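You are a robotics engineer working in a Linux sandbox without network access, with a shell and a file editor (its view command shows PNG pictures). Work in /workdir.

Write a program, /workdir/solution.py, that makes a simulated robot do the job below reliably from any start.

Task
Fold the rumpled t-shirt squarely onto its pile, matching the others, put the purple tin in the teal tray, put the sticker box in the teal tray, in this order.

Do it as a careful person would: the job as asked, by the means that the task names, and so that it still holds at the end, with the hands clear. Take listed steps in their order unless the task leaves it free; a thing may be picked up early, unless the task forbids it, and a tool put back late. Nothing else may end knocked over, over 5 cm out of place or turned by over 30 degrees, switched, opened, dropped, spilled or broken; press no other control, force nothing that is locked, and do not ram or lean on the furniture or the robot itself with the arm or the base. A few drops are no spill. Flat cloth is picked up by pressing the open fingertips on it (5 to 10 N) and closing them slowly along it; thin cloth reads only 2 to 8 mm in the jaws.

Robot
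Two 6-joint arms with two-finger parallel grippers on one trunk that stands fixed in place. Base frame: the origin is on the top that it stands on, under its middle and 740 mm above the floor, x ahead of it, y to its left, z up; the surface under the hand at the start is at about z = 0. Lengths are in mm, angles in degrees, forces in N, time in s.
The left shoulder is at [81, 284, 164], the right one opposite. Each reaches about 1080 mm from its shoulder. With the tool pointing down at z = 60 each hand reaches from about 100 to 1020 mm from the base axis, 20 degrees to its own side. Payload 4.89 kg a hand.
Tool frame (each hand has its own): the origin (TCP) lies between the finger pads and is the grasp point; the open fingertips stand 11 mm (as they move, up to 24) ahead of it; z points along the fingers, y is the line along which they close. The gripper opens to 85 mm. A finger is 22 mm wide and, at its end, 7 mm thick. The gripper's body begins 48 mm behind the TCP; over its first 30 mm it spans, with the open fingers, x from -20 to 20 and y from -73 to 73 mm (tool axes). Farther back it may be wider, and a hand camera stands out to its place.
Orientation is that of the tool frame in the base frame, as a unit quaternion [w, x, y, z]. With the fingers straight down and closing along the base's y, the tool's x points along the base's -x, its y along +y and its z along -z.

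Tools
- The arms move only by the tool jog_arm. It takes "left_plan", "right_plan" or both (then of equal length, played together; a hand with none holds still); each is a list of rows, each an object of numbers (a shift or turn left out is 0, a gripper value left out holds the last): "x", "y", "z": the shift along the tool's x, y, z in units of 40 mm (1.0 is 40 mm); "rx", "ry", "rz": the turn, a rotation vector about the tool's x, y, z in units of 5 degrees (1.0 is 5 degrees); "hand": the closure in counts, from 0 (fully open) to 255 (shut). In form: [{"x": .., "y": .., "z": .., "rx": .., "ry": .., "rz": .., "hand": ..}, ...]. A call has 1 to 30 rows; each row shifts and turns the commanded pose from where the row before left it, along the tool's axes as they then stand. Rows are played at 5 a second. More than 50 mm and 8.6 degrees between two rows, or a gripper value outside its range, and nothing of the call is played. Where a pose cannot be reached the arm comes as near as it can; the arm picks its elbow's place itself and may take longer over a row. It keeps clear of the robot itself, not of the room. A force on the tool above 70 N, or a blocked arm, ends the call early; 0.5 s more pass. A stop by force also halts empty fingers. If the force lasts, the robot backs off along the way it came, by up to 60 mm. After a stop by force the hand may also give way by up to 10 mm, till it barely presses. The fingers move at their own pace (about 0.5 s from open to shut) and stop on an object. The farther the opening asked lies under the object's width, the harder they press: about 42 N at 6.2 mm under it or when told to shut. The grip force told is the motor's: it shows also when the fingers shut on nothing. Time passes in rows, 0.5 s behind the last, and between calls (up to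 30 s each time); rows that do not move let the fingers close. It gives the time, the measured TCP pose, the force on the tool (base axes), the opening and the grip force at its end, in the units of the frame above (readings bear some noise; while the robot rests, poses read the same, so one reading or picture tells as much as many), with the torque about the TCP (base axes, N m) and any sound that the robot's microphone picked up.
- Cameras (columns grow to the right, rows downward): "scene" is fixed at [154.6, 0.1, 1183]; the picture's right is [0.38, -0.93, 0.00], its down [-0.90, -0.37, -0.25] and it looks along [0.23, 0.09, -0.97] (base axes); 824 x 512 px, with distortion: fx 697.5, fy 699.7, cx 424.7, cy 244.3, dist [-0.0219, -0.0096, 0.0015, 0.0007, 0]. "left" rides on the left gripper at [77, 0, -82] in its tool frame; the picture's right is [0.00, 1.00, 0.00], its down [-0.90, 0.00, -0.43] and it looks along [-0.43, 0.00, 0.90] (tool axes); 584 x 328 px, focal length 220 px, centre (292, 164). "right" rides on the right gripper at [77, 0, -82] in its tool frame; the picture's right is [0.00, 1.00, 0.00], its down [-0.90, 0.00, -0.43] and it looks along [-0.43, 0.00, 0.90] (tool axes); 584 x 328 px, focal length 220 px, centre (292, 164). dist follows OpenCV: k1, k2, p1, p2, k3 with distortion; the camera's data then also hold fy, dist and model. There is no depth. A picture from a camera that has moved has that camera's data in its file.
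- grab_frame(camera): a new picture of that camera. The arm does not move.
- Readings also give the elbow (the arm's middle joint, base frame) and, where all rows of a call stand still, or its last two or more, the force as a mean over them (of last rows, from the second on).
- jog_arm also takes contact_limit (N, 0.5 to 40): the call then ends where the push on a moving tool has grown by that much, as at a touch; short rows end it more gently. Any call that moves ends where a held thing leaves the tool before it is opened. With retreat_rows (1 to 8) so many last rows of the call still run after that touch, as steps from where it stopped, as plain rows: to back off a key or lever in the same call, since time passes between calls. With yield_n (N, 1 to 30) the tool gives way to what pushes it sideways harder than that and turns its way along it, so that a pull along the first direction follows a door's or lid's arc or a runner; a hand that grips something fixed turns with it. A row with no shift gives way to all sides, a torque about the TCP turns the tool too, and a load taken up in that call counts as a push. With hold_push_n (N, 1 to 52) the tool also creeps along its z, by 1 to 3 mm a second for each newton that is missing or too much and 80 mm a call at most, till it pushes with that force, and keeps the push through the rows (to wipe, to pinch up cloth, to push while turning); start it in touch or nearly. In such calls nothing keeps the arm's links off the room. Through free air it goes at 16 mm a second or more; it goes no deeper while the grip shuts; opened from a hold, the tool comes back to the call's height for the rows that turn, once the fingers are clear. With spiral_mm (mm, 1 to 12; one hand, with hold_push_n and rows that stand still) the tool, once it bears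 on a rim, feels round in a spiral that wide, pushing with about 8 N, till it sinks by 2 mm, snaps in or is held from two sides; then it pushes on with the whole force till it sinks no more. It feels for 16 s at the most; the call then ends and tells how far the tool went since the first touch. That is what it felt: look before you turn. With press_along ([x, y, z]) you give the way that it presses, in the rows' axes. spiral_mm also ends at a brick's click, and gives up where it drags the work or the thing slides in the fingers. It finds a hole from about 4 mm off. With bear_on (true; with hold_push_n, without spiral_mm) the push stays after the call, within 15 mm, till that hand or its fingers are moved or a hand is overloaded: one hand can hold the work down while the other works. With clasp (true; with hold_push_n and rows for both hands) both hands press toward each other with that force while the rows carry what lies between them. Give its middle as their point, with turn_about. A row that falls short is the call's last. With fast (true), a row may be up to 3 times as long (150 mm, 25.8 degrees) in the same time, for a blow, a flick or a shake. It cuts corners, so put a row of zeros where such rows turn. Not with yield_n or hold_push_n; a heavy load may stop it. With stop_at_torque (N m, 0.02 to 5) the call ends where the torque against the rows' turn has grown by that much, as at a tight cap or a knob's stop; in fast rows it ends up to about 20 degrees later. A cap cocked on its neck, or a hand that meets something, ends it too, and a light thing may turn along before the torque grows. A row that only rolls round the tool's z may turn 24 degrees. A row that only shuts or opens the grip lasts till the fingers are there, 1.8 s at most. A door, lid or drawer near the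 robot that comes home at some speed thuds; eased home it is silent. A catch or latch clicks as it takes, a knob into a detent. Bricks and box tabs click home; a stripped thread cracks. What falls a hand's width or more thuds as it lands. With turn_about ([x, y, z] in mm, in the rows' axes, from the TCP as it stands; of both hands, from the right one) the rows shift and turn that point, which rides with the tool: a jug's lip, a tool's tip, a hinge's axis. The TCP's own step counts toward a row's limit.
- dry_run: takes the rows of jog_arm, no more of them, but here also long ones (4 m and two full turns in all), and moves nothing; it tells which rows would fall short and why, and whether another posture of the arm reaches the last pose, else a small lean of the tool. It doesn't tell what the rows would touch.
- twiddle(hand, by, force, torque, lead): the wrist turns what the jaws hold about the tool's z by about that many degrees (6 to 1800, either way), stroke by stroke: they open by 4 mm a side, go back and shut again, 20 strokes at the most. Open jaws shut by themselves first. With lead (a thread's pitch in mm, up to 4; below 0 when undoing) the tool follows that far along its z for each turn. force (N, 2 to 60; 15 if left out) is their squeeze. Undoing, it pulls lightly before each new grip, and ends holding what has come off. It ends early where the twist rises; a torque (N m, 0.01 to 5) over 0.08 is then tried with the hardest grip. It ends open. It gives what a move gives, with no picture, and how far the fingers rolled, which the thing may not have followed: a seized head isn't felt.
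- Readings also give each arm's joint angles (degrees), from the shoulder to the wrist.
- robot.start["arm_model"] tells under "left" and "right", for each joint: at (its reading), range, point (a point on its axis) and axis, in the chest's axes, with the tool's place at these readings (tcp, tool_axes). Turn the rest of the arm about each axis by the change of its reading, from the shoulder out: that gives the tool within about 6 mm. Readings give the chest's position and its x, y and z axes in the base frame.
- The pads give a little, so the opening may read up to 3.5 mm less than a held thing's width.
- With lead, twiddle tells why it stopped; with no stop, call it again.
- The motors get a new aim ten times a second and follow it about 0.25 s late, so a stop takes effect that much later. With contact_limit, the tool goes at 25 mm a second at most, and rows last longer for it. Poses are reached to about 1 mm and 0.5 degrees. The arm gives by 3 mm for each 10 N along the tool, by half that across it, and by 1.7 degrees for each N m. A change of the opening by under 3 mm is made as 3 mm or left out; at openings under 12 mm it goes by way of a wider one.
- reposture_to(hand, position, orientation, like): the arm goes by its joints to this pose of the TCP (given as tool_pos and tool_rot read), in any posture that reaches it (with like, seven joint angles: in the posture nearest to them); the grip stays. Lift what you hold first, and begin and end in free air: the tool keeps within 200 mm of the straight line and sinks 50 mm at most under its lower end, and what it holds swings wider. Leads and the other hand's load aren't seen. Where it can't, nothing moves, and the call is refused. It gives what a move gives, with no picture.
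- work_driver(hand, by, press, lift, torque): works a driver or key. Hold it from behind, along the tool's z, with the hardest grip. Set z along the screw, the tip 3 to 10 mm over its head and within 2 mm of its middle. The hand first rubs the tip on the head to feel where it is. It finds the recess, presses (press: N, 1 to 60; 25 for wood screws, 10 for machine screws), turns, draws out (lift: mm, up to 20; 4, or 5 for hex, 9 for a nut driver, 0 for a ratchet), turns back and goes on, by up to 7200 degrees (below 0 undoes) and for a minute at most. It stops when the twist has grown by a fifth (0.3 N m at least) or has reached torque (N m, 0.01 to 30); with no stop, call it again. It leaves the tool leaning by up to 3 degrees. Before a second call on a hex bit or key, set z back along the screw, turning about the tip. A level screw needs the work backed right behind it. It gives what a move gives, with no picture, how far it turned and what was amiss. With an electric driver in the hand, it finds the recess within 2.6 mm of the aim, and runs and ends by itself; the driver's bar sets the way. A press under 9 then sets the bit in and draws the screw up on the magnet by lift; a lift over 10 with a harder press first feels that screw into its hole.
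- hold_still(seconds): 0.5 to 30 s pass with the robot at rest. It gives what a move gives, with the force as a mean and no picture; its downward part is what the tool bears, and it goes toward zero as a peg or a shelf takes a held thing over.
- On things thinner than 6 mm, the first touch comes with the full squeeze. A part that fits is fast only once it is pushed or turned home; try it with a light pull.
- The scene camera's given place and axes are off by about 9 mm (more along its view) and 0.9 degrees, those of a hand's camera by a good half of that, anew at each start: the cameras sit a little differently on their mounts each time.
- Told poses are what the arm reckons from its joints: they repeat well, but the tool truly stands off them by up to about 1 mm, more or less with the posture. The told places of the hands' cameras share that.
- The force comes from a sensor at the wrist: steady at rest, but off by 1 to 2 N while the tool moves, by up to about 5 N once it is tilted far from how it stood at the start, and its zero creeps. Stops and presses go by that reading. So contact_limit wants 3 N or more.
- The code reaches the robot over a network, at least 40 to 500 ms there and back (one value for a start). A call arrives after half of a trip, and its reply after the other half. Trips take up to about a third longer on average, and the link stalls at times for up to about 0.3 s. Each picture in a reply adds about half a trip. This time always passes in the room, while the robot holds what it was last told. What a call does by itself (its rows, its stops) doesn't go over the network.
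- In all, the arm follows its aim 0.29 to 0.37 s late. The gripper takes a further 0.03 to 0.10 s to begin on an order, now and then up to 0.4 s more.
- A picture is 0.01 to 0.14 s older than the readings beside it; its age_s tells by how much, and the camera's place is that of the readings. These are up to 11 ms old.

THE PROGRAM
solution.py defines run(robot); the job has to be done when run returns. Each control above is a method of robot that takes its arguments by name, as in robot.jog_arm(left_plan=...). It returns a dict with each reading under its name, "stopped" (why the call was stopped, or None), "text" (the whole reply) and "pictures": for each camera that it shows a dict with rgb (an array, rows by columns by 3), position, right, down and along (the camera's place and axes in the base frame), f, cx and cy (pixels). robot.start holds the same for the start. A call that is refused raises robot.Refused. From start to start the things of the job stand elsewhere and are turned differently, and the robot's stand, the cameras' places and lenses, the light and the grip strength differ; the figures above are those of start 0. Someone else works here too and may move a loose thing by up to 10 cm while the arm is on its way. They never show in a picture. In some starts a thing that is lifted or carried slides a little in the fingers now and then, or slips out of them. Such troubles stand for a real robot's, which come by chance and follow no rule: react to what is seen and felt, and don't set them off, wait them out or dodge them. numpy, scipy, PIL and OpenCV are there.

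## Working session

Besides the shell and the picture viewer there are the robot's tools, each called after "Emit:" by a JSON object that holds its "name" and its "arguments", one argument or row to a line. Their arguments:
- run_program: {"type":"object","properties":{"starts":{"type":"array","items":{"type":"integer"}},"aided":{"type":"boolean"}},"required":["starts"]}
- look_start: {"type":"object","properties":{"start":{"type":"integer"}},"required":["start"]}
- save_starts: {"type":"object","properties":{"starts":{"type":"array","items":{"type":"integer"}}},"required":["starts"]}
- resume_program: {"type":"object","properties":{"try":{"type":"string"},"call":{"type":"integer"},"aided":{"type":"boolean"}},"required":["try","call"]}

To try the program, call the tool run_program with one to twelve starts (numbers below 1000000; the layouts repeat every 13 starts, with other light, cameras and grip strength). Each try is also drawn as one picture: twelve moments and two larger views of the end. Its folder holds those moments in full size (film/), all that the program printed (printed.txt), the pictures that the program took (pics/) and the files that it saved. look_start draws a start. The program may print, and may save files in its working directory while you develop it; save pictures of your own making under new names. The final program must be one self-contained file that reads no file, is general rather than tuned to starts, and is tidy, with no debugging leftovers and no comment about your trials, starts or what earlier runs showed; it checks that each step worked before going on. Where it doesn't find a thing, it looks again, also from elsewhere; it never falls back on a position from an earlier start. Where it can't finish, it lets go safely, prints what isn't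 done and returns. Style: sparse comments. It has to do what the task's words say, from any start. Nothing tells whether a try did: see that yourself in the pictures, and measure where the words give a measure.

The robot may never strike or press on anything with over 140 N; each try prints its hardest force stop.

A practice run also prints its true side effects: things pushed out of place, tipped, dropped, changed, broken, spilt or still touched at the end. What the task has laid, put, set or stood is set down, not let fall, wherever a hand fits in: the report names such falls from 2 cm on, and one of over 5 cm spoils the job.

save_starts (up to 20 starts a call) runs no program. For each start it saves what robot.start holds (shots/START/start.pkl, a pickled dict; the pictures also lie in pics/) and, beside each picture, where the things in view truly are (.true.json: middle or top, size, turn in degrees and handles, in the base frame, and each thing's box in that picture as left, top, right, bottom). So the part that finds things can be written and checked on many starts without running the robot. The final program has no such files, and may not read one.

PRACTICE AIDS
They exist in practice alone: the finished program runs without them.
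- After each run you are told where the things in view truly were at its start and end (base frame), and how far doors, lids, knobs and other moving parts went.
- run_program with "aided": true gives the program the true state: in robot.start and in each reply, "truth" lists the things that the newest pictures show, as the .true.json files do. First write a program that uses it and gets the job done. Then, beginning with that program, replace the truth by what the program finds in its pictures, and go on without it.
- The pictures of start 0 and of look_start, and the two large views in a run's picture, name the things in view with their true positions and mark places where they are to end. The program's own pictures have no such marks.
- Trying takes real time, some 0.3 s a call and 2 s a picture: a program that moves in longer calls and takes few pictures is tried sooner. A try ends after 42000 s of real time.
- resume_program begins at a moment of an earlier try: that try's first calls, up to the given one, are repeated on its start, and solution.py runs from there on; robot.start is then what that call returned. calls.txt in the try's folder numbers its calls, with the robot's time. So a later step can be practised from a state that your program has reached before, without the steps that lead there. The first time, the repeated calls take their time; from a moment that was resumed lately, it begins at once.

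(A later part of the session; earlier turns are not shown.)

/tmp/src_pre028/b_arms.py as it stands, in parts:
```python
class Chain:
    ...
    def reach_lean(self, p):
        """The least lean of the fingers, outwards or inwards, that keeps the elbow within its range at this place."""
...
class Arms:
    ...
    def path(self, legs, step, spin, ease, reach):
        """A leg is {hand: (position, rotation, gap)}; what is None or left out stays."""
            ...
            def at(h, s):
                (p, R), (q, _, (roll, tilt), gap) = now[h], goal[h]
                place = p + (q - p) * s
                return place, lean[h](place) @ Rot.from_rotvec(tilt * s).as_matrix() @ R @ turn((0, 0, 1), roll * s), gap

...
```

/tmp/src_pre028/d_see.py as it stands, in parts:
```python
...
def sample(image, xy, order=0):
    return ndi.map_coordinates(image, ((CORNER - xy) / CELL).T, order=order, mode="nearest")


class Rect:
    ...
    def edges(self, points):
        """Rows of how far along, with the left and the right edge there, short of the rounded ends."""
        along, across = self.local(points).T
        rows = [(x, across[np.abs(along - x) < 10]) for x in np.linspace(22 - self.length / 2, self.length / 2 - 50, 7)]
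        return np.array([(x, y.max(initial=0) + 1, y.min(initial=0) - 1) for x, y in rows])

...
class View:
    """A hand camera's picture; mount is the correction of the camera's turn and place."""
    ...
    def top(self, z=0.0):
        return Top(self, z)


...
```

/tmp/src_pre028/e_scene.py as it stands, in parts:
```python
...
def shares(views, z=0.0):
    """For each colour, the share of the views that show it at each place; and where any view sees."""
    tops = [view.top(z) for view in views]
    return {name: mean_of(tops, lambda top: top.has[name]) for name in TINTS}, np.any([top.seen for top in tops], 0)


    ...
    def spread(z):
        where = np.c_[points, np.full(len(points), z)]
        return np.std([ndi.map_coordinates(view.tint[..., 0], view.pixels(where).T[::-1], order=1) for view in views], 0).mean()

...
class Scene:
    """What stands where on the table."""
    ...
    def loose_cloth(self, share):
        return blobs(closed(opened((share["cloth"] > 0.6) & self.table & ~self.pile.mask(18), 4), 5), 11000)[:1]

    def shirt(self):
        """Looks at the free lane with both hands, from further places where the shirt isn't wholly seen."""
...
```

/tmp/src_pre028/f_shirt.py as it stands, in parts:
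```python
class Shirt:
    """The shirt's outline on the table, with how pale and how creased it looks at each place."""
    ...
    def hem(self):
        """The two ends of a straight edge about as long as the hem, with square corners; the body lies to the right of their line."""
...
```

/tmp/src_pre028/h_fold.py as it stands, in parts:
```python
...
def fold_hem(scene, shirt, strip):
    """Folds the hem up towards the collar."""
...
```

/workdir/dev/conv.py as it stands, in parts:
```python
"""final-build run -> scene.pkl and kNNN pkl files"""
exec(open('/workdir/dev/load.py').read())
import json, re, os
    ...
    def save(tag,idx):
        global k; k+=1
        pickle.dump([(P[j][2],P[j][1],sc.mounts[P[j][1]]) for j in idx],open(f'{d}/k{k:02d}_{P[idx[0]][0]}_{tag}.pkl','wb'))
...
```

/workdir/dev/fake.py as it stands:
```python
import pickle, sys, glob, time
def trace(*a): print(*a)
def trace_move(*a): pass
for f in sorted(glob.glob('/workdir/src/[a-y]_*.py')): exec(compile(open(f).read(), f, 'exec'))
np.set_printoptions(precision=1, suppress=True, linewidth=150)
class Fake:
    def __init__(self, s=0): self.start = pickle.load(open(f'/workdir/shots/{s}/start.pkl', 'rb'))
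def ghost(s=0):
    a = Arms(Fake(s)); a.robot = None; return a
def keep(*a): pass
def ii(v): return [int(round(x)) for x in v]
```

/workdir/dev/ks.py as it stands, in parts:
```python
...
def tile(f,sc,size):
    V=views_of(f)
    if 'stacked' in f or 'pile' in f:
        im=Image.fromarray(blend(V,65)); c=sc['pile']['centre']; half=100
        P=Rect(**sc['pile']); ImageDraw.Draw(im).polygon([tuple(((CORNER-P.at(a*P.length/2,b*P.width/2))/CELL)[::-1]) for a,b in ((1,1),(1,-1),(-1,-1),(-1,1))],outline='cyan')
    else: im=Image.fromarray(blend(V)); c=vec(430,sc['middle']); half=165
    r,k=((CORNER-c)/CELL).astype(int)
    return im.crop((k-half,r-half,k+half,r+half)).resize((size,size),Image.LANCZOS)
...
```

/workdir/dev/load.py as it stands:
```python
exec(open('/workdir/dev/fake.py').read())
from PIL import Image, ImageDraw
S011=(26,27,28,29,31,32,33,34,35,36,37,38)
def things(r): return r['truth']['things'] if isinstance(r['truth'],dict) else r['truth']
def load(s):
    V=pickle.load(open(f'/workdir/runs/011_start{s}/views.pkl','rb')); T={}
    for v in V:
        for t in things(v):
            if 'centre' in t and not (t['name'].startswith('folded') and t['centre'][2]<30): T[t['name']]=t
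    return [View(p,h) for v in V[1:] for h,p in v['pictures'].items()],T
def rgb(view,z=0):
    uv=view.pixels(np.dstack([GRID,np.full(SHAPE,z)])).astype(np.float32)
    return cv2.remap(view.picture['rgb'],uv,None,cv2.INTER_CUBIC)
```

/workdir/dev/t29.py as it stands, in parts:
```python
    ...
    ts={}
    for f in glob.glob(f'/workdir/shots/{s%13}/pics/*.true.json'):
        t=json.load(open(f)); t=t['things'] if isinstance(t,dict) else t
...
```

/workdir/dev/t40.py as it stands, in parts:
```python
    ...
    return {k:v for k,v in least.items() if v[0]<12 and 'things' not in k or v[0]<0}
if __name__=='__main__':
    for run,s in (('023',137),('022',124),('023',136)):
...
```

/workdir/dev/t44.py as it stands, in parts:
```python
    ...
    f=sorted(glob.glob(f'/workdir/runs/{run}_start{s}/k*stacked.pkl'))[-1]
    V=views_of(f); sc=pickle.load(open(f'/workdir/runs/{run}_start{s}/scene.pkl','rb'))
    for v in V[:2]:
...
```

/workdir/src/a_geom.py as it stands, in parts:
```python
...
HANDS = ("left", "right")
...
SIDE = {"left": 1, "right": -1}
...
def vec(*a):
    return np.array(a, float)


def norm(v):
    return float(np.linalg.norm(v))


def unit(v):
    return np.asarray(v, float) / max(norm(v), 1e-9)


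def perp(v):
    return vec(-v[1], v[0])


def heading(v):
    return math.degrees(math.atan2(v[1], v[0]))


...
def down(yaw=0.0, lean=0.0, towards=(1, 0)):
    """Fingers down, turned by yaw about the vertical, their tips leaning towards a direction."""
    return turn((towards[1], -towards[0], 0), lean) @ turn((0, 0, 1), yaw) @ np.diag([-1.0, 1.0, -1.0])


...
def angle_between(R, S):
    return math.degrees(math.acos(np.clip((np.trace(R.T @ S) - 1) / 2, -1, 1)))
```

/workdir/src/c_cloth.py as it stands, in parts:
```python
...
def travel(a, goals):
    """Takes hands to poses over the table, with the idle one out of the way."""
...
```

View /workdir/pics/v148.png

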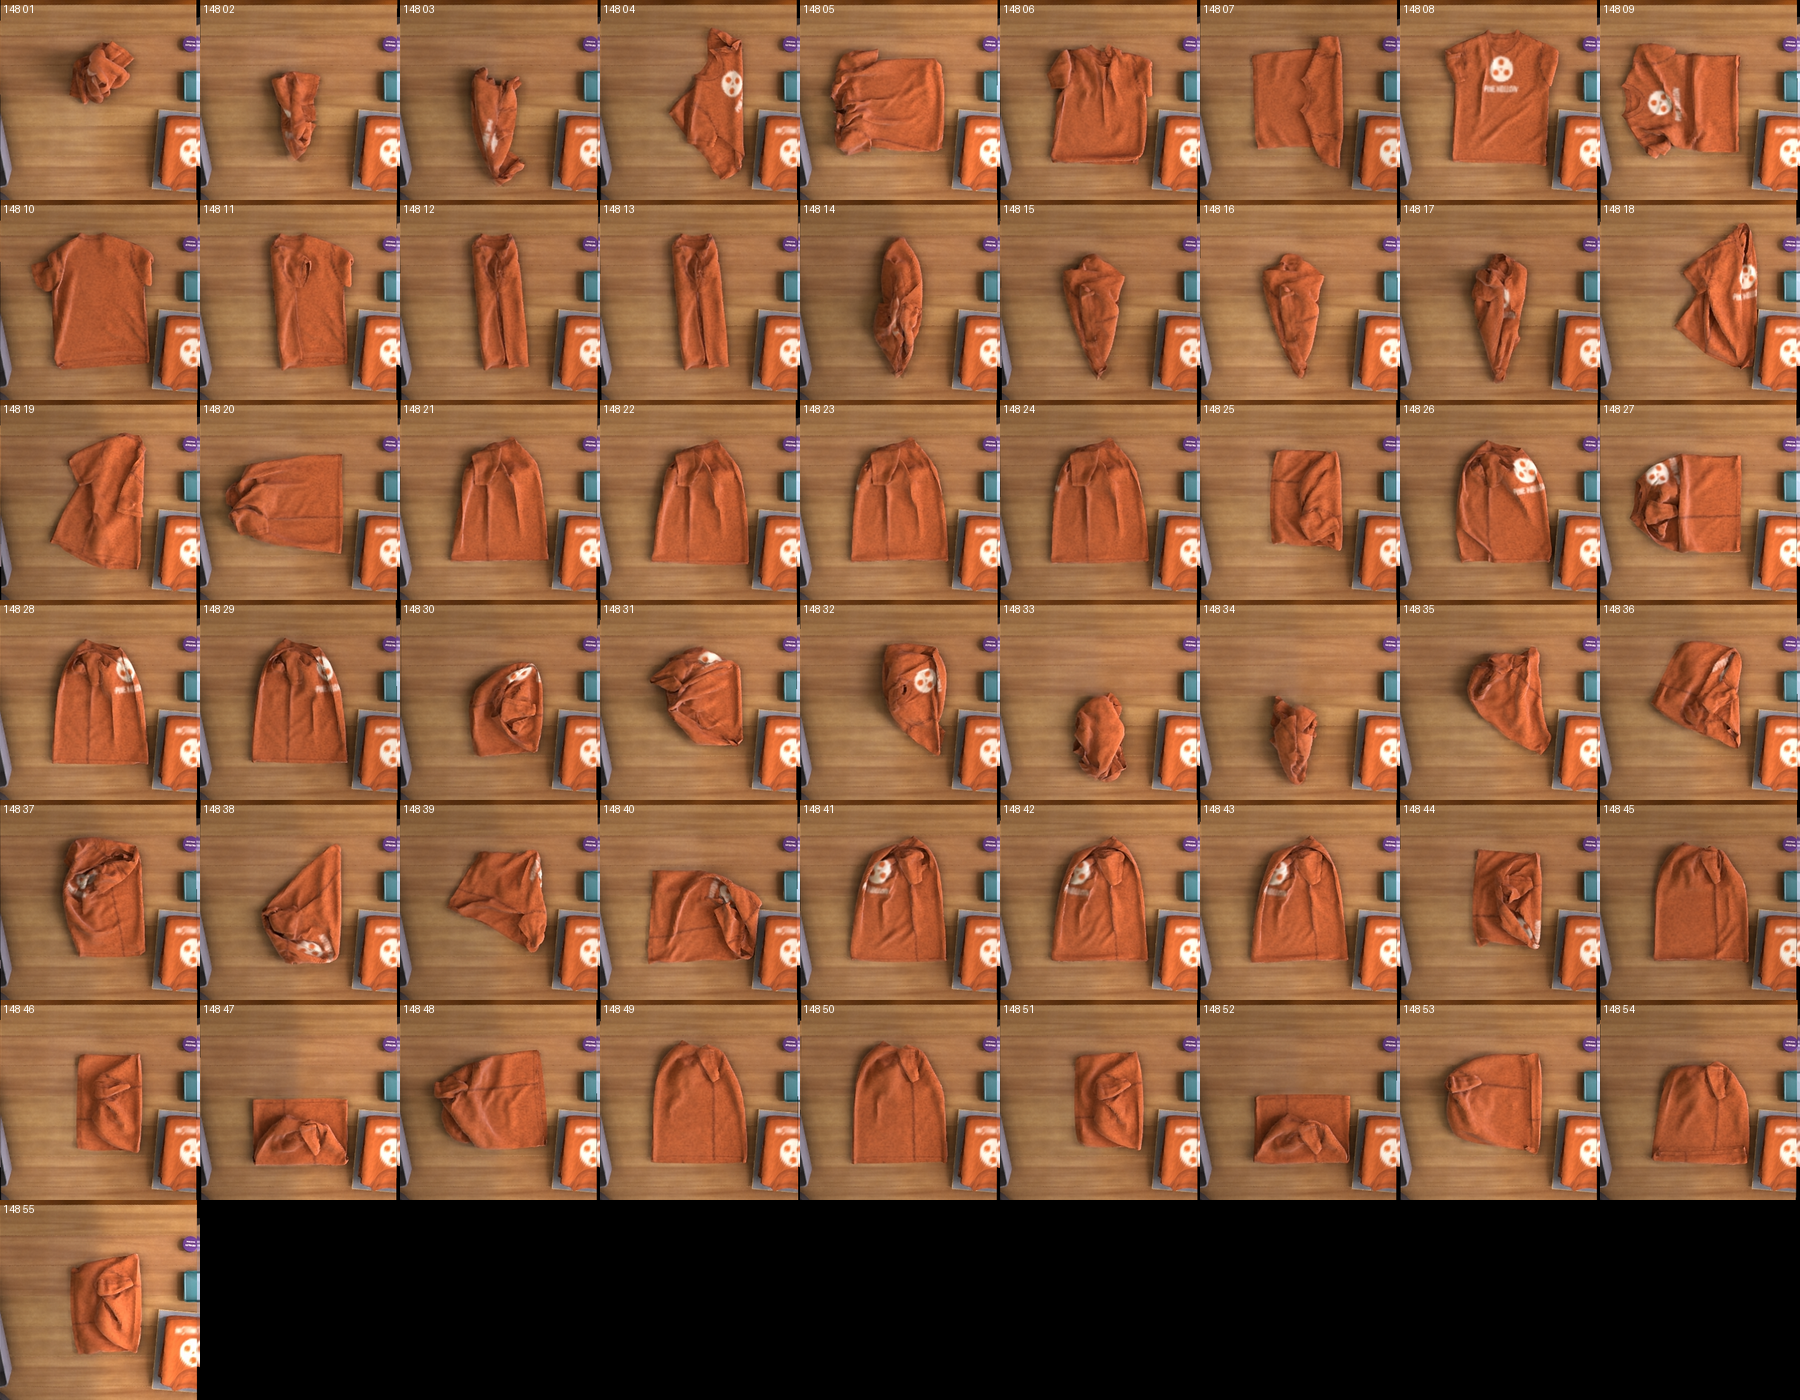

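View /workdir/pics/v149.png

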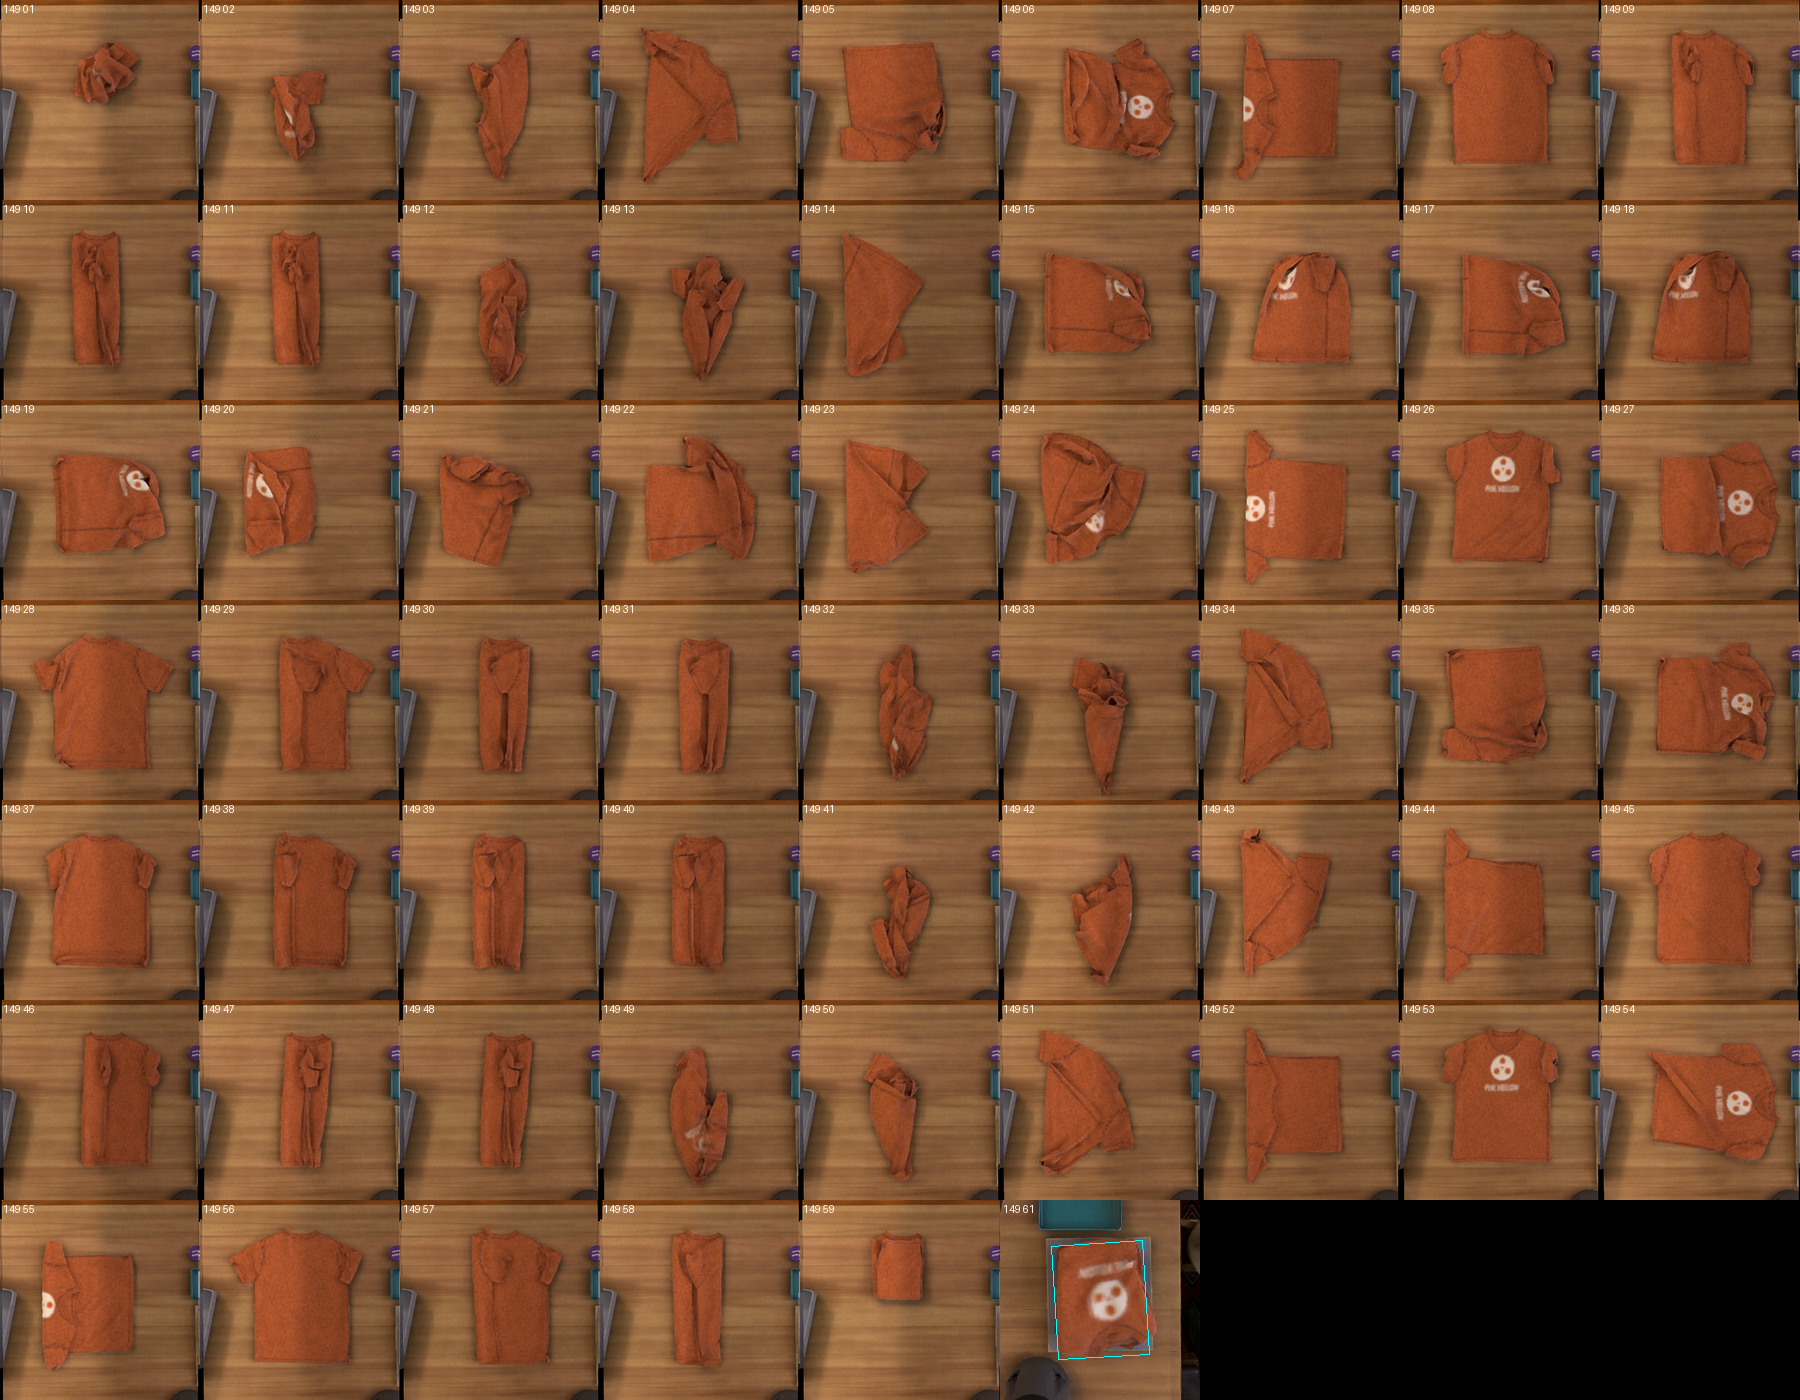

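```bash
cd /workdir && cat > dev/t50.py <<'E'
exec(open('/workdir/dev/load.py').read())
import os
def views_of(f): return [View(*v) for v in pickle.load(open(f,'rb'))]
def scene_of(run,s):
    a=ghost(s%13 if os.path.exists(f'/workdir/shots/{s%13}') else 0)
    sc=Scene.__new__(Scene); sc.a=a
    vars(sc).update(pickle.load(open(f'/workdir/runs/{run}_start{s}/scene.pkl','rb'))); sc.pile=Rect(**sc.pile)
    a.height=lambda xy: sample(sc.heights,xy)
    return sc
def shirt_of(sc,run,s,k):
    V=views_of(glob.glob(f'/workdir/runs/{run}_start{s}/k{k:02d}_*shirt.pkl')[0])
    share=shares(V)[0]
    return Shirt(sc.loose_cloth(share)[0], share["grey"]>0.6,[v.top(3) for v in V])
if __name__=='__main__':
  for s,ks in ((148,[10]),(149,[8,28,37,45,56]),(142,[7]),(143,[6]),(144,[5]),(145,[14]),(146,[5]),(147,[5]),(150,[5]),(151,[16]),(152,[6]),(153,[6])):
    sc=scene_of('028',s)
    for k in ks:
        sh=shirt_of(sc,'028',s,k); hem=sh.hem(); body=sh.spread(hem,1)
        sh=shirt_of(sc,'028',s,k+2)
        strip=Rect.along(sh.points,body.axis)
        along,left,right=strip.edges(sh.points).T
        strip=Rect.along(sh.points, unit(strip.axis + np.polyfit(along, (left + right) / 2, 1)[0] * perp(strip.axis)))
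        print('  ==',s,k,'pile',round(sc.pile.width),round(sc.pile.length),'strip',round(strip.width),round(strip.length),'median',round(np.median(left-right)),(left-right).round(),'fill',round(sh.area/strip.length/strip.width,3))
E
ls shots; python3 dev/t50.py
```

```text
0
1
10
11
12
13
14
15
16
17
18
19
2
3
4
5
6
7
8
9
spread [220, 46] 4.1 L 433 W 305 neck 9 full 1.0 sleeves 182 creased 0.084 slack 1
  == 148 10 pile 184 230 strip 162 453 median 158 [155. 159. 159. 157. 161. 158. 152.] fill 0.919
spread [225, -131] 2.3 L 436 W 307 neck 8 full 1.0 sleeves 181 creased 0.0 slack 1
  == 149 8 pile 183 227 strip 160 452 median 155 [146. 147. 155. 158. 160. 158. 155.] fill 0.911
spread [218, -140] -0.7 L 425 W 301 neck 26 full 0.992 sleeves 205 creased 0.001 slack 1
  == 149 28 pile 183 227 strip 169 443 median 160 [132. 148. 156. 160. 164. 168. 166.] fill 0.896
spread [218, -123] -0.8 L 429 W 302 neck 15 full 1.0 sleeves 175 creased 0.003 slack 1
  == 149 37 pile 183 227 strip 177 449 median 168 [156. 162. 168. 170. 174. 176. 168.] fill 0.903
spread [223, -141] -2.2 L 431 W 308 neck 3 full 1.0 sleeves 172 creased 0.0 slack 1
  == 149 45 pile 183 227 strip 157 445 median 154 [136. 138. 147. 154. 156. 156. 154.] fill 0.906
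spread [230, -133] 1.9 L 434 W 308 neck 13 full 1.0 sleeves 200 creased 0.0 slack 1
  == 149 56 pile 183 227 strip 170 448 median 161 [150. 149. 153. 161. 165. 169. 171.] fill 0.894
spread [225, 54] -0.7 L 434 W 317 neck 8 full 1.0 sleeves 224 creased 0.028 slack 1
  == 142 7 pile 185 227 strip 173 443 median 168 [162. 170. 170. 168. 166. 168. 166.] fill 0.933
spread [226, 39] 2.1 L 436 W 307 neck 16 full 1.0 sleeves 181 creased 0.003 slack 1
  == 143 6 pile 184 227 strip 174 455 median 169 [164. 173. 170. 166. 168. 171. 169.] fill 0.916
spread [223, 46] 1.6 L 438 W 313 neck -7 full 1.0 sleeves 213 creased 0.0 slack 1
  == 144 5 pile 185 226 strip 185 449 median 176 [170. 180. 184. 182. 176. 172. 158.] fill 0.905
spread [217, 55] 5.5 L 438 W 302 neck 5 full 0.998 sleeves 212 creased 0.0 slack 1
  == 145 14 pile 184 227 strip 171 453 median 168 [159. 165. 168. 168. 169. 168. 168.] fill 0.931
spread [235, 67] 2.0 L 428 W 315 neck -17 full 1.0 sleeves 175 creased 0.0 slack 1
  == 146 5 pile 185 227 strip 173 452 median 169 [164. 167. 171. 171. 169. 171. 167.] fill 0.921
spread [223, 36] 1.6 L 437 W 309 neck 14 full 1.0 sleeves 229 creased 0.052 slack 1
  == 147 5 pile 184 227 strip 177 453 median 171 [166. 170. 170. 171. 172. 174. 171.] fill 0.924
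spread [227, -119] 1.3 L 437 W 312 neck -4 full 1.0 sleeves 201 creased 0.0 slack 1
  == 150 5 pile 183 229 strip 173 449 median 168 [168. 168. 168. 170. 168. 168. 164.] fill 0.936
spread [231, 48] 0.5 L 433 W 309 neck 7 full 1.0 sleeves 198 creased 0.0 slack 1
  == 151 16 pile 183 227 strip 178 445 median 172 [172. 176. 174. 174. 168. 168. 166.] fill 0.925
spread [221, 138] 0.6 L 432 W 309 neck 12 full 1.0 sleeves 183 creased 0.0 slack 1
  == 152 6 pile 187 227 strip 171 445 median 162 [150. 160. 162. 162. 164. 168. 168.] fill 0.914
spread [223, 7] 3.8 L 437 W 307 neck 16 full 0.998 sleeves 215 creased 0.001 slack 1
  == 153 6 pile 184 226 strip 176 460 median 166 [161. 163. 162. 166. 169. 172. 170.] fill 0.885
```

```bash
cd /workdir && ls runs/028_start149/ | grep -E "k(28|29|30|31|37|38|39|40|56|57|58|59)"; cat > dev/t51.py <<'E'
exec(open('/workdir/dev/t50.py').read().split("if __name__")[0])
sc=scene_of('028',149)
for k in (8,28,37,45,56):
    a=ghost(149%13); a.height=lambda xy: sample(sc.heights,xy); sc.a=a
    sh=shirt_of(sc,'028',149,k); hem=sh.hem(); body=sh.spread(hem,1)
    sh=shirt_of(sc,'028',149,k+2)
    strip=Rect.along(sh.points,body.axis)
    along,left,right=strip.edges(sh.points).T
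    strip=Rect.along(sh.points, unit(strip.axis + np.polyfit(along, (left + right) / 2, 1)[0] * perp(strip.axis)))
    travel(a,{h: (vec(450, min(sc.middle, 120) + SIDE[h] * 145, 440), down(-90 * SIDE[h]), 85) for h in HANDS})
    print('==',k,strip.centre,heading(strip.axis))
    try: fold_hem(sc,sh,strip); print('ok')
    except Trouble as e: print('fail',e)
E
python3 dev/t51.py; python3 - <<'E'
import glob,os
for s,k in ((149,30),(149,39),(149,58)):
    f=glob.glob(f'/workdir/runs/028_start{s}/k{k}_*')[0]; n=int(os.path.basename(f).split('_')[1])
    L=open(f'/workdir/runs/028_start{s}/calls.txt').read().split('\n')
    print(f,n)
    # find calls around by counting grab_frames
    pics=sorted({int(os.path.basename(p).split('_')[0]) for p in glob.glob(f'/workdir/runs/028_start{s}/pics/*.png')})[1:]
    grabs=[i for i,l in enumerate(L) if 'grab' in l]
    i=grabs[pics.index(n)]
    print(' | '.join(L[i:i+14]))
E
```

```text
k28_631_shirt.pkl
k29_653_shirt.pkl
k30_676_shirt.pkl
k31_694_shirt.pkl
k37_820_shirt.pkl
k38_840_shirt.pkl
k39_862_shirt.pkl
k40_879_shirt.pkl
k56_1202_shirt.pkl
k57_1221_shirt.pkl
k58_1246_shirt.pkl
k59_1262_shirt.pkl
spread [225, -131] 2.3 L 436 W 307 neck 8 full 1.0 sleeves 181 creased 0.0 slack 1
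== 8 [ 434.  -114.4] 1.3551047135044438
cannot the left hand cannot reach [657. -46.  73.]
ok
spread [218, -140] -0.7 L 425 W 301 neck 26 full 0.992 sleeves 205 creased 0.001 slack 1
== 28 [ 415.8 -138. ] -1.4987021269414575
cannot the left hand cannot reach [640. -80.  73.]
ok
spread [218, -123] -0.8 L 429 W 302 neck 15 full 1.0 sleeves 175 creased 0.003 slack 1
== 37 [ 424.1 -120.3] -0.5075943969057964
cannot the left hand cannot reach [652. -60.  73.]
ok
spread [223, -141] -2.2 L 431 W 308 neck 3 full 1.0 sleeves 172 creased 0.0 slack 1
== 45 [ 428.6 -142.6] -4.498883428970594
cannot the left hand cannot reach [627. -96.  81.]
cannot the left hand cannot reach [652. -98.  79.]
ok
spread [230, -133] 1.9 L 434 W 308 neck 13 full 1.0 sleeves 200 creased 0.0 slack 1
== 56 [ 436.9 -120.5] 0.21336464443733064
cannot the left hand cannot reach [664. -57.  73.]
ok
/workdir/runs/028_start149/k30_676_shirt.pkl 676
619 1187.5 s grab_frame | 620 1187.7 s grab_frame | 621 1188.9 s dry_run | 622 1189.1 s dry_run | 623 1191.9 s jog_arm | 624 1193.1 s jog_arm | 625 1194.7 s jog_arm | 626 1206.7 s jog_arm | 627 1208.4 s jog_arm | 628 1208.7 s dry_run | 629 1213.1 s jog_arm | 630 1214.3 s jog_arm | 631 1215.7 s jog_arm | 632 1215.8 s dry_run
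/workdir/runs/028_start149/k39_862_shirt.pkl 862
800 1531.4 s grab_frame | 801 1531.6 s grab_frame | 802 1533.0 s dry_run | 803 1533.2 s dry_run | 804 1536.0 s jog_arm | 805 1537.3 s jog_arm | 806 1538.9 s jog_arm | 807 1541.7 s jog_arm | 808 1543.3 s jog_arm | 809 1545.0 s jog_arm | 810 1548.2 s jog_arm | 811 1550.7 s jog_arm | 812 1551.9 s jog_arm | 813 1552.0 s dry_run
/workdir/runs/028_start149/k58_1246_shirt.pkl 1246
1177 2243.5 s grab_frame | 1178 2243.7 s grab_frame | 1179 2245.1 s dry_run | 1180 2245.2 s dry_run | 1181 2248.2 s jog_arm | 1182 2249.4 s jog_arm | 1183 2251.1 s jog_arm | 1184 2258.7 s jog_arm | 1185 2263.6 s jog_arm | 1186 2264.8 s jog_arm | 1187 2266.1 s jog_arm | 1188 2266.2 s dry_run | 1189 2267.5 s jog_arm | 1190 2267.7 s dry_run
```

```bash
cd /workdir && cat > dev/kk.py <<'E'
exec(open('/workdir/dev/ks.py').read().split("if __name__")[0])
size=int(sys.argv[1]); per=int(sys.argv[2]); T=[]
for spec in sys.argv[3:]:
    run,s,ks=spec.split(':'); d=f'/workdir/runs/{run}_start{s}'; sc=pickle.load(open(d+'/scene.pkl','rb'))
    for k in ks.split(','):
        t=tile(glob.glob(f'{d}/k{int(k):02d}_*')[0],sc,size); ImageDraw.Draw(t).text((3,3),f'{s} {k}'); T.append(t)
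W=Image.new('RGB',(size*per,size*((len(T)+per-1)//per)))
for i,t in enumerate(T): W.paste(t,(i%per*size,i//per*size))
W.save('/workdir/pics/v.png')
E
python3 dev/kk.py 300 6 028:148:10,11,12 028:149:8,9,10,28,29,30,37,38,39,45,46,47,56,57,58 028:150:5,6,7 028:152:6,7,8
```

```text
(no output)
```

View /workdir/pics/v.png

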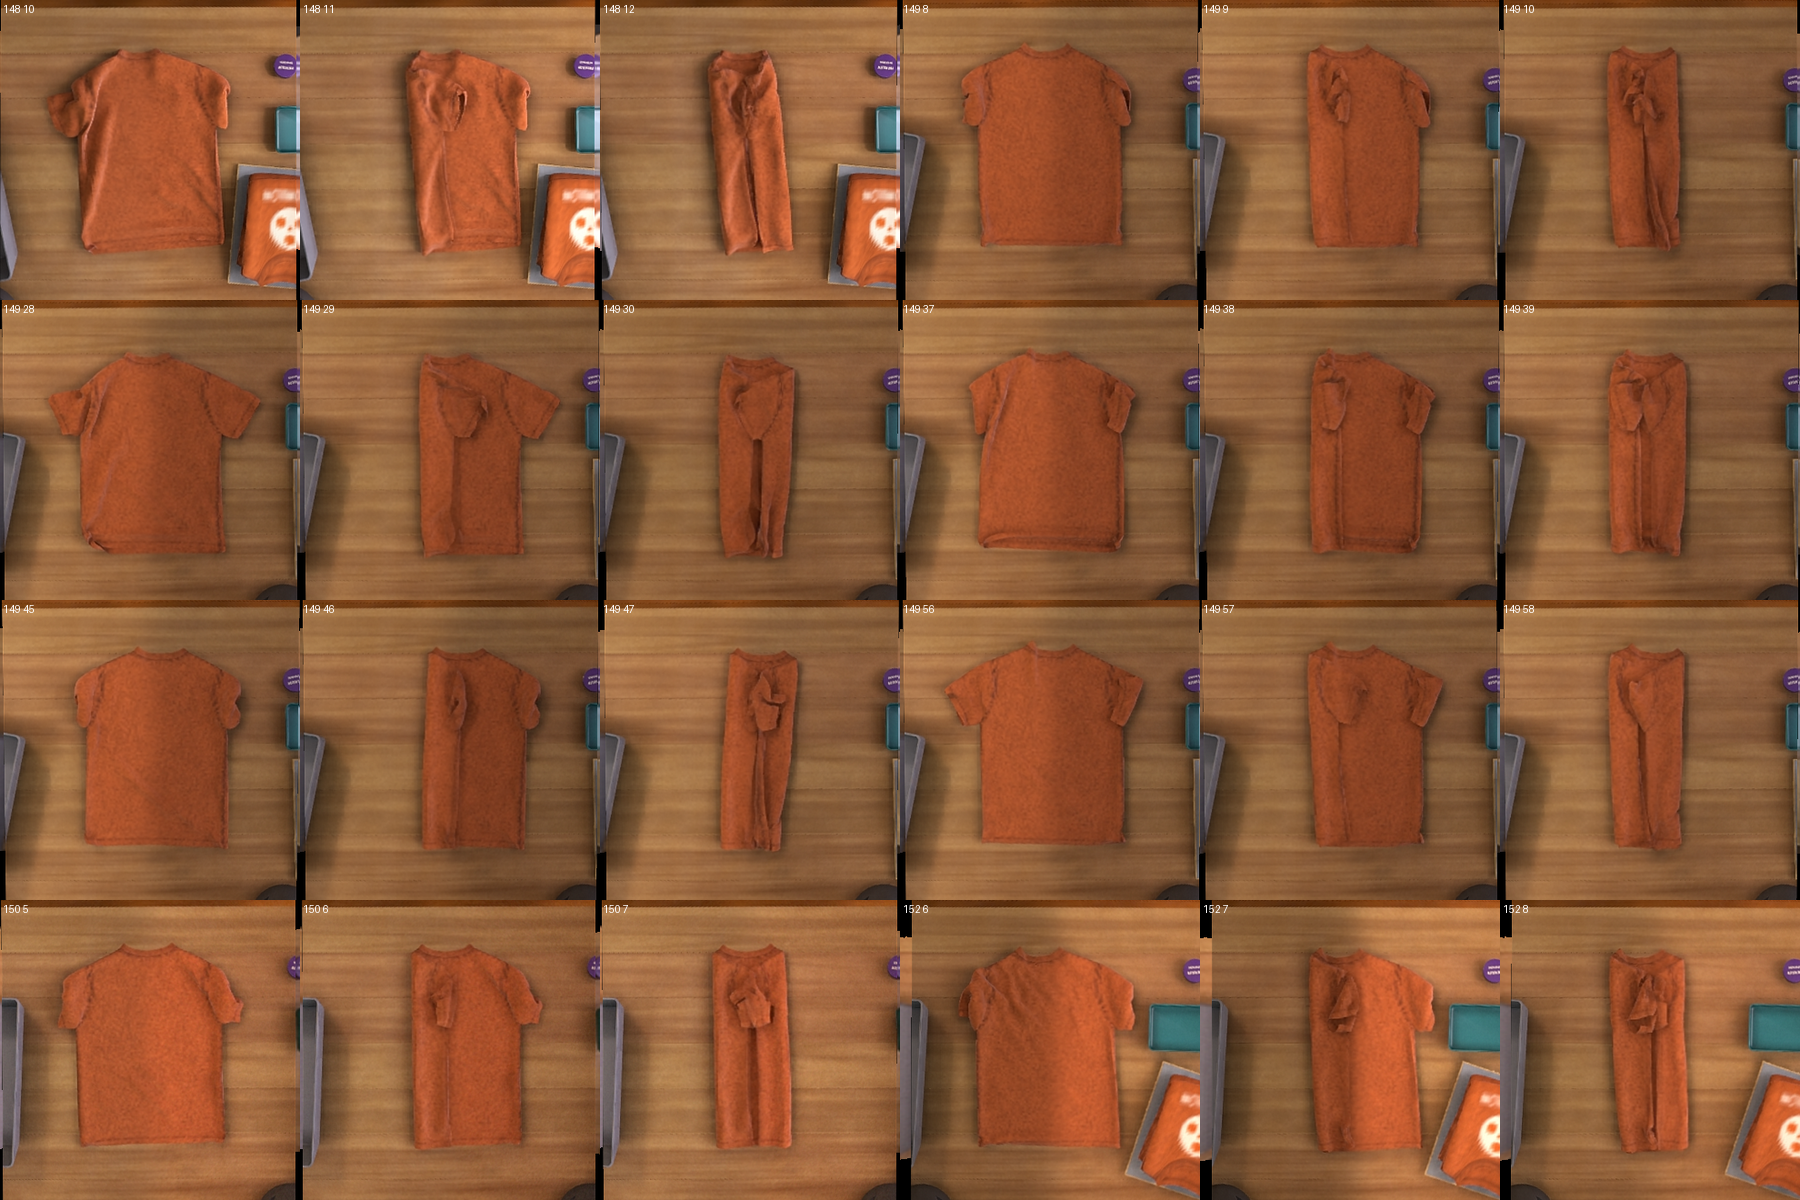

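```bash
cd /workdir && cat > dev/t52.py <<'E'
exec(open('/workdir/dev/t50.py').read().split("if __name__")[0])
for s,k in ((148,10),(149,8),(149,28),(149,37),(149,45),(149,56),(150,5),(152,6),(153,6)):
    sc=scene_of('028',s); a=sc.a
    sh=shirt_of(sc,'028',s,k); hem=sh.hem(); body=sh.spread(hem,1)
    for side in (1,-1):
        local = body.local(sh.points) * (1, side)
        edge = local[local[:, 0] < 45, 1].max()
        corner = local[local[:, 1] > edge - 35, 0].min() + 15, edge - 8
        near=HANDS[::side][0]; p=body.at(corner[0], side * corner[1])
        print('   ',s,k,side,'base',a.chain[near].base,'corner',p,'dist',round(norm(p-a.chain[near].base[:2])),'lean',round(angle_between(np.eye(3),a.chain[near].reach_lean(vec(*p,33)))), 'lane',sc.right,sc.left,sc.middle)
E
python3 dev/t52.py | grep -v spread; grep -n "spread\|STRIP\|RECT\|EXCESS\|TROUBLE" runs/023_start136/log.txt | cut -c1-260; echo; grep -n "spread\|STRIP\|RECT\|EXCESS\|TROUBLE" runs/025_start137/log.txt | cut -c1-260
```

```text
    148 10 1 base [ 60.  420.1 164.1] corner [215.1 198.6] dist 270 lean 0 lane -116.0 336.0 56.0
    148 10 -1 base [  60.  -419.9  164.1] corner [ 236.4 -103.1] dist 363 lean 0 lane -116.0 336.0 56.0
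    149 8 1 base [ 59.6 420.1 164. ] corner [235.1  16.5] dist 440 lean 0 lane -414.0 136.0 -129.0
    149 8 -1 base [  60.  -419.9  164. ] corner [ 237.1 -278.3] dist 227 lean 8 lane -414.0 136.0 -129.0
    149 28 1 base [ 59.6 420.1 164. ] corner [229.2  14.4] dist 440 lean 0 lane -414.0 136.0 -129.0
    149 28 -1 base [  60.  -419.9  164. ] corner [ 218.7 -286.1] dist 208 lean 12 lane -414.0 136.0 -129.0
    149 37 1 base [ 59.6 420.1 164. ] corner [231.1  22.4] dist 433 lean 0 lane -414.0 136.0 -129.0
    149 37 -1 base [  60.  -419.9  164. ] corner [ 220.6 -281.6] dist 212 lean 11 lane -414.0 136.0 -129.0
    149 45 1 base [ 59.6 420.1 164. ] corner [235.9   8.5] dist 448 lean 0 lane -414.0 136.0 -129.0
    149 45 -1 base [  60.  -419.9  164. ] corner [ 229.  -289.5] dist 213 lean 11 lane -414.0 136.0 -129.0
    149 56 1 base [ 59.6 420.1 164. ] corner [242.1  14.4] dist 445 lean 0 lane -414.0 136.0 -129.0
    149 56 -1 base [  60.  -419.9  164. ] corner [ 241.3 -282. ] dist 228 lean 8 lane -414.0 136.0 -129.0
    150 5 1 base [ 59.9 419.9 164.1] corner [234.9  32.2] dist 425 lean 0 lane -408.0 150.0 -115.0
    150 5 -1 base [  60.3 -420.1  164.1] corner [ 243.  -270.2] dist 236 lean 6 lane -408.0 150.0 -115.0
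    152 6 1 base [ 59.9 420.  164. ] corner [234.9 287.9] dist 219 lean 9 lane -38.0 396.0 136.0
    152 6 -1 base [  59.9 -420.   164. ] corner [231.  -10.4] dist 444 lean 0 lane -38.0 396.0 136.0
    153 6 1 base [ 60.1 420.1 164.2] corner [229.3 158.1] dist 312 lean 0 lane -166.0 314.0 10.0
    153 6 -1 base [  60.1 -419.9  164.2] corner [ 235.8 -145.2] dist 326 lean 0 lane -166.0 314.0 10.0
166:spread [223, -139] 1.4 L 427 W 308 neck 11 full 0.998 sleeves 190 creased 0.007 slack 0.0
179:EXCESS 1 3.4 sleeve 233 out 225 lean 0
185:RECT [428, -190] 1.4 444 289 0.795 [[-200.0, 136.0, -97.0], [-138.0, 140.0, -92.0], [-76.0, 143.0, -93.0], [-14.0, 143.0, -93.0], [48.0, 144.0, -131.0], [110.0, 138.0, -144.0], [172.0, 143.0, -75.0]]
206:TROUBLE no way to reach it
446:spread [228, -127] -3.0 L 432 W 300 neck -4 full 1.0 sleeves 179 creased 0.0 slack 0.0
458:EXCESS 1 -4.5 sleeve 195 out 185 lean 15
464:RECT [434, -185] -3.0 446 256 0.863 [[-201.0, 123.0, -104.0], [-139.0, 124.0, -105.0], [-76.0, 125.0, -106.0], [-14.0, 128.0, -105.0], [48.0, 127.0, -119.0], [111.0, 125.0, -121.0], [173.0, 124.0, -111.0]]
474:EXCESS -1 -1.8 sleeve 169 out 165 lean 45
480:RECT [438, -144] -3.0 447 173 0.886 [[-201.0, 77.0, -86.0], [-139.0, 78.0, -86.0], [-76.0, 79.0, -83.0], [-14.0, 81.0, -79.0], [48.0, 82.0, -76.0], [111.0, 85.0, -74.0], [173.0, 85.0, -70.0]]
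481:STRIP -1.0 165
494:RECT [543, -144] -1.0 226 161 0.93 [[-91.0, 80.0, -81.0], [-65.0, 80.0, -80.0], [-40.0, 81.0, -78.0], [-14.0, 79.0, -79.0], [12.0, 80.0, -80.0], [37.0, 80.0, -80.0], [63.0, 77.0, -80.0]]
669:spread [226, -123] -0.8 L 430 W 305 neck 14 full 1.0 sleeves 179 creased 0.008 slack 0.0
681:EXCESS 1 -1.5 sleeve 182 out 185 lean 15
687:RECT [434, -178] -0.8 444 279 0.826 [[-200.0, 136.0, -98.0], [-138.0, 137.0, -103.0], [-76.0, 136.0, -102.0], [-14.0, 137.0, -101.0], [48.0, 137.0, -106.0], [110.0, 135.0, -135.0], [172.0, 135.0, -103.0]]
690:TROUBLE a hand fell short
790:TROUBLE no cloth in the fingers
1004:spread [225, -130] -0.0 L 427 W 305 neck 3 full 1.0 sleeves 180 creased 0.0 slack 0.0
1016:EXCESS 1 -4.1 sleeve 188 out 185 lean 15
1022:RECT [433, -177] -0.0 440 268 0.856 [[-198.0, 134.0, -102.0], [-137.0, 134.0, -104.0], [-75.0, 132.0, -102.0], [-14.0, 132.0, -102.0], [47.0, 128.0, -124.0], [109.0, 124.0, -134.0], [170.0, 124.0, -112.0]]
1032:EXCESS -1 -0.4 sleeve 180 out 185 lean 45
1038:RECT [431, -134] -0.0 444 170 0.927 [[-200.0, 83.0, -79.0], [-138.0, 83.0, -85.0], [-76.0, 85.0, -83.0], [-14.0, 85.0, -79.0], [48.0, 83.0, -77.0], [110.0, 83.0, -77.0], [172.0, 83.0, -75.0]]
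1039:STRIP 0.5 171
1051:RECT [534, -131] 0.5 226 169 0.918 [[-91.0, 84.0, -82.0], [-65.0, 84.0, -82.0], [-40.0, 82.0, -82.0], [-14.0, 82.0, -82.0], [12.0, 82.0, -84.0], [37.0, 81.0, -83.0], [63.0, 79.0, -81.0]]

4:spread [215, -116] 1.7 L 437 W 302 neck -2 full 0.998 sleeves 201 creased 0.007 slack 0
24:EXCESS 1 11.0 sleeve 169 out 165 lean 15
28:EXCESS 1 3.5 sleeve 169 out 165 lean 15
32:EXCESS 1 1.5 sleeve 169 out 165 lean 15
42:RECT [428, -172] 1.7 449 316 0.751 [[-203.0, 147.0, -93.0], [-140.0, 156.0, -93.0], [-77.0, 158.0, -93.0], [-14.0, 156.0, -92.0], [49.0, 154.0, -131.0], [112.0, 146.0, -158.0], [175.0, 136.0, -74.0]]
60:EXCESS -1 1.0 sleeve 214 out 205 lean 45
70:RECT [425, -105] 1.7 447 185 0.863 [[-202.0, 80.0, -64.0], [-139.0, 90.0, -72.0], [-77.0, 93.0, -82.0], [-14.0, 91.0, -86.0], [49.0, 87.0, -90.0], [111.0, 83.0, -92.0], [174.0, 71.0, -90.0]]
71:STRIP -1.0 178
159:RECT [527, -106] -1.0 225 181 0.895 [[-91.0, 90.0, -90.0], [-65.0, 90.0, -90.0], [-40.0, 91.0, -90.0], [-14.0, 87.0, -89.0], [12.0, 88.0, -91.0], [37.0, 84.0, -86.0], [63.0, 80.0, -84.0]]
```

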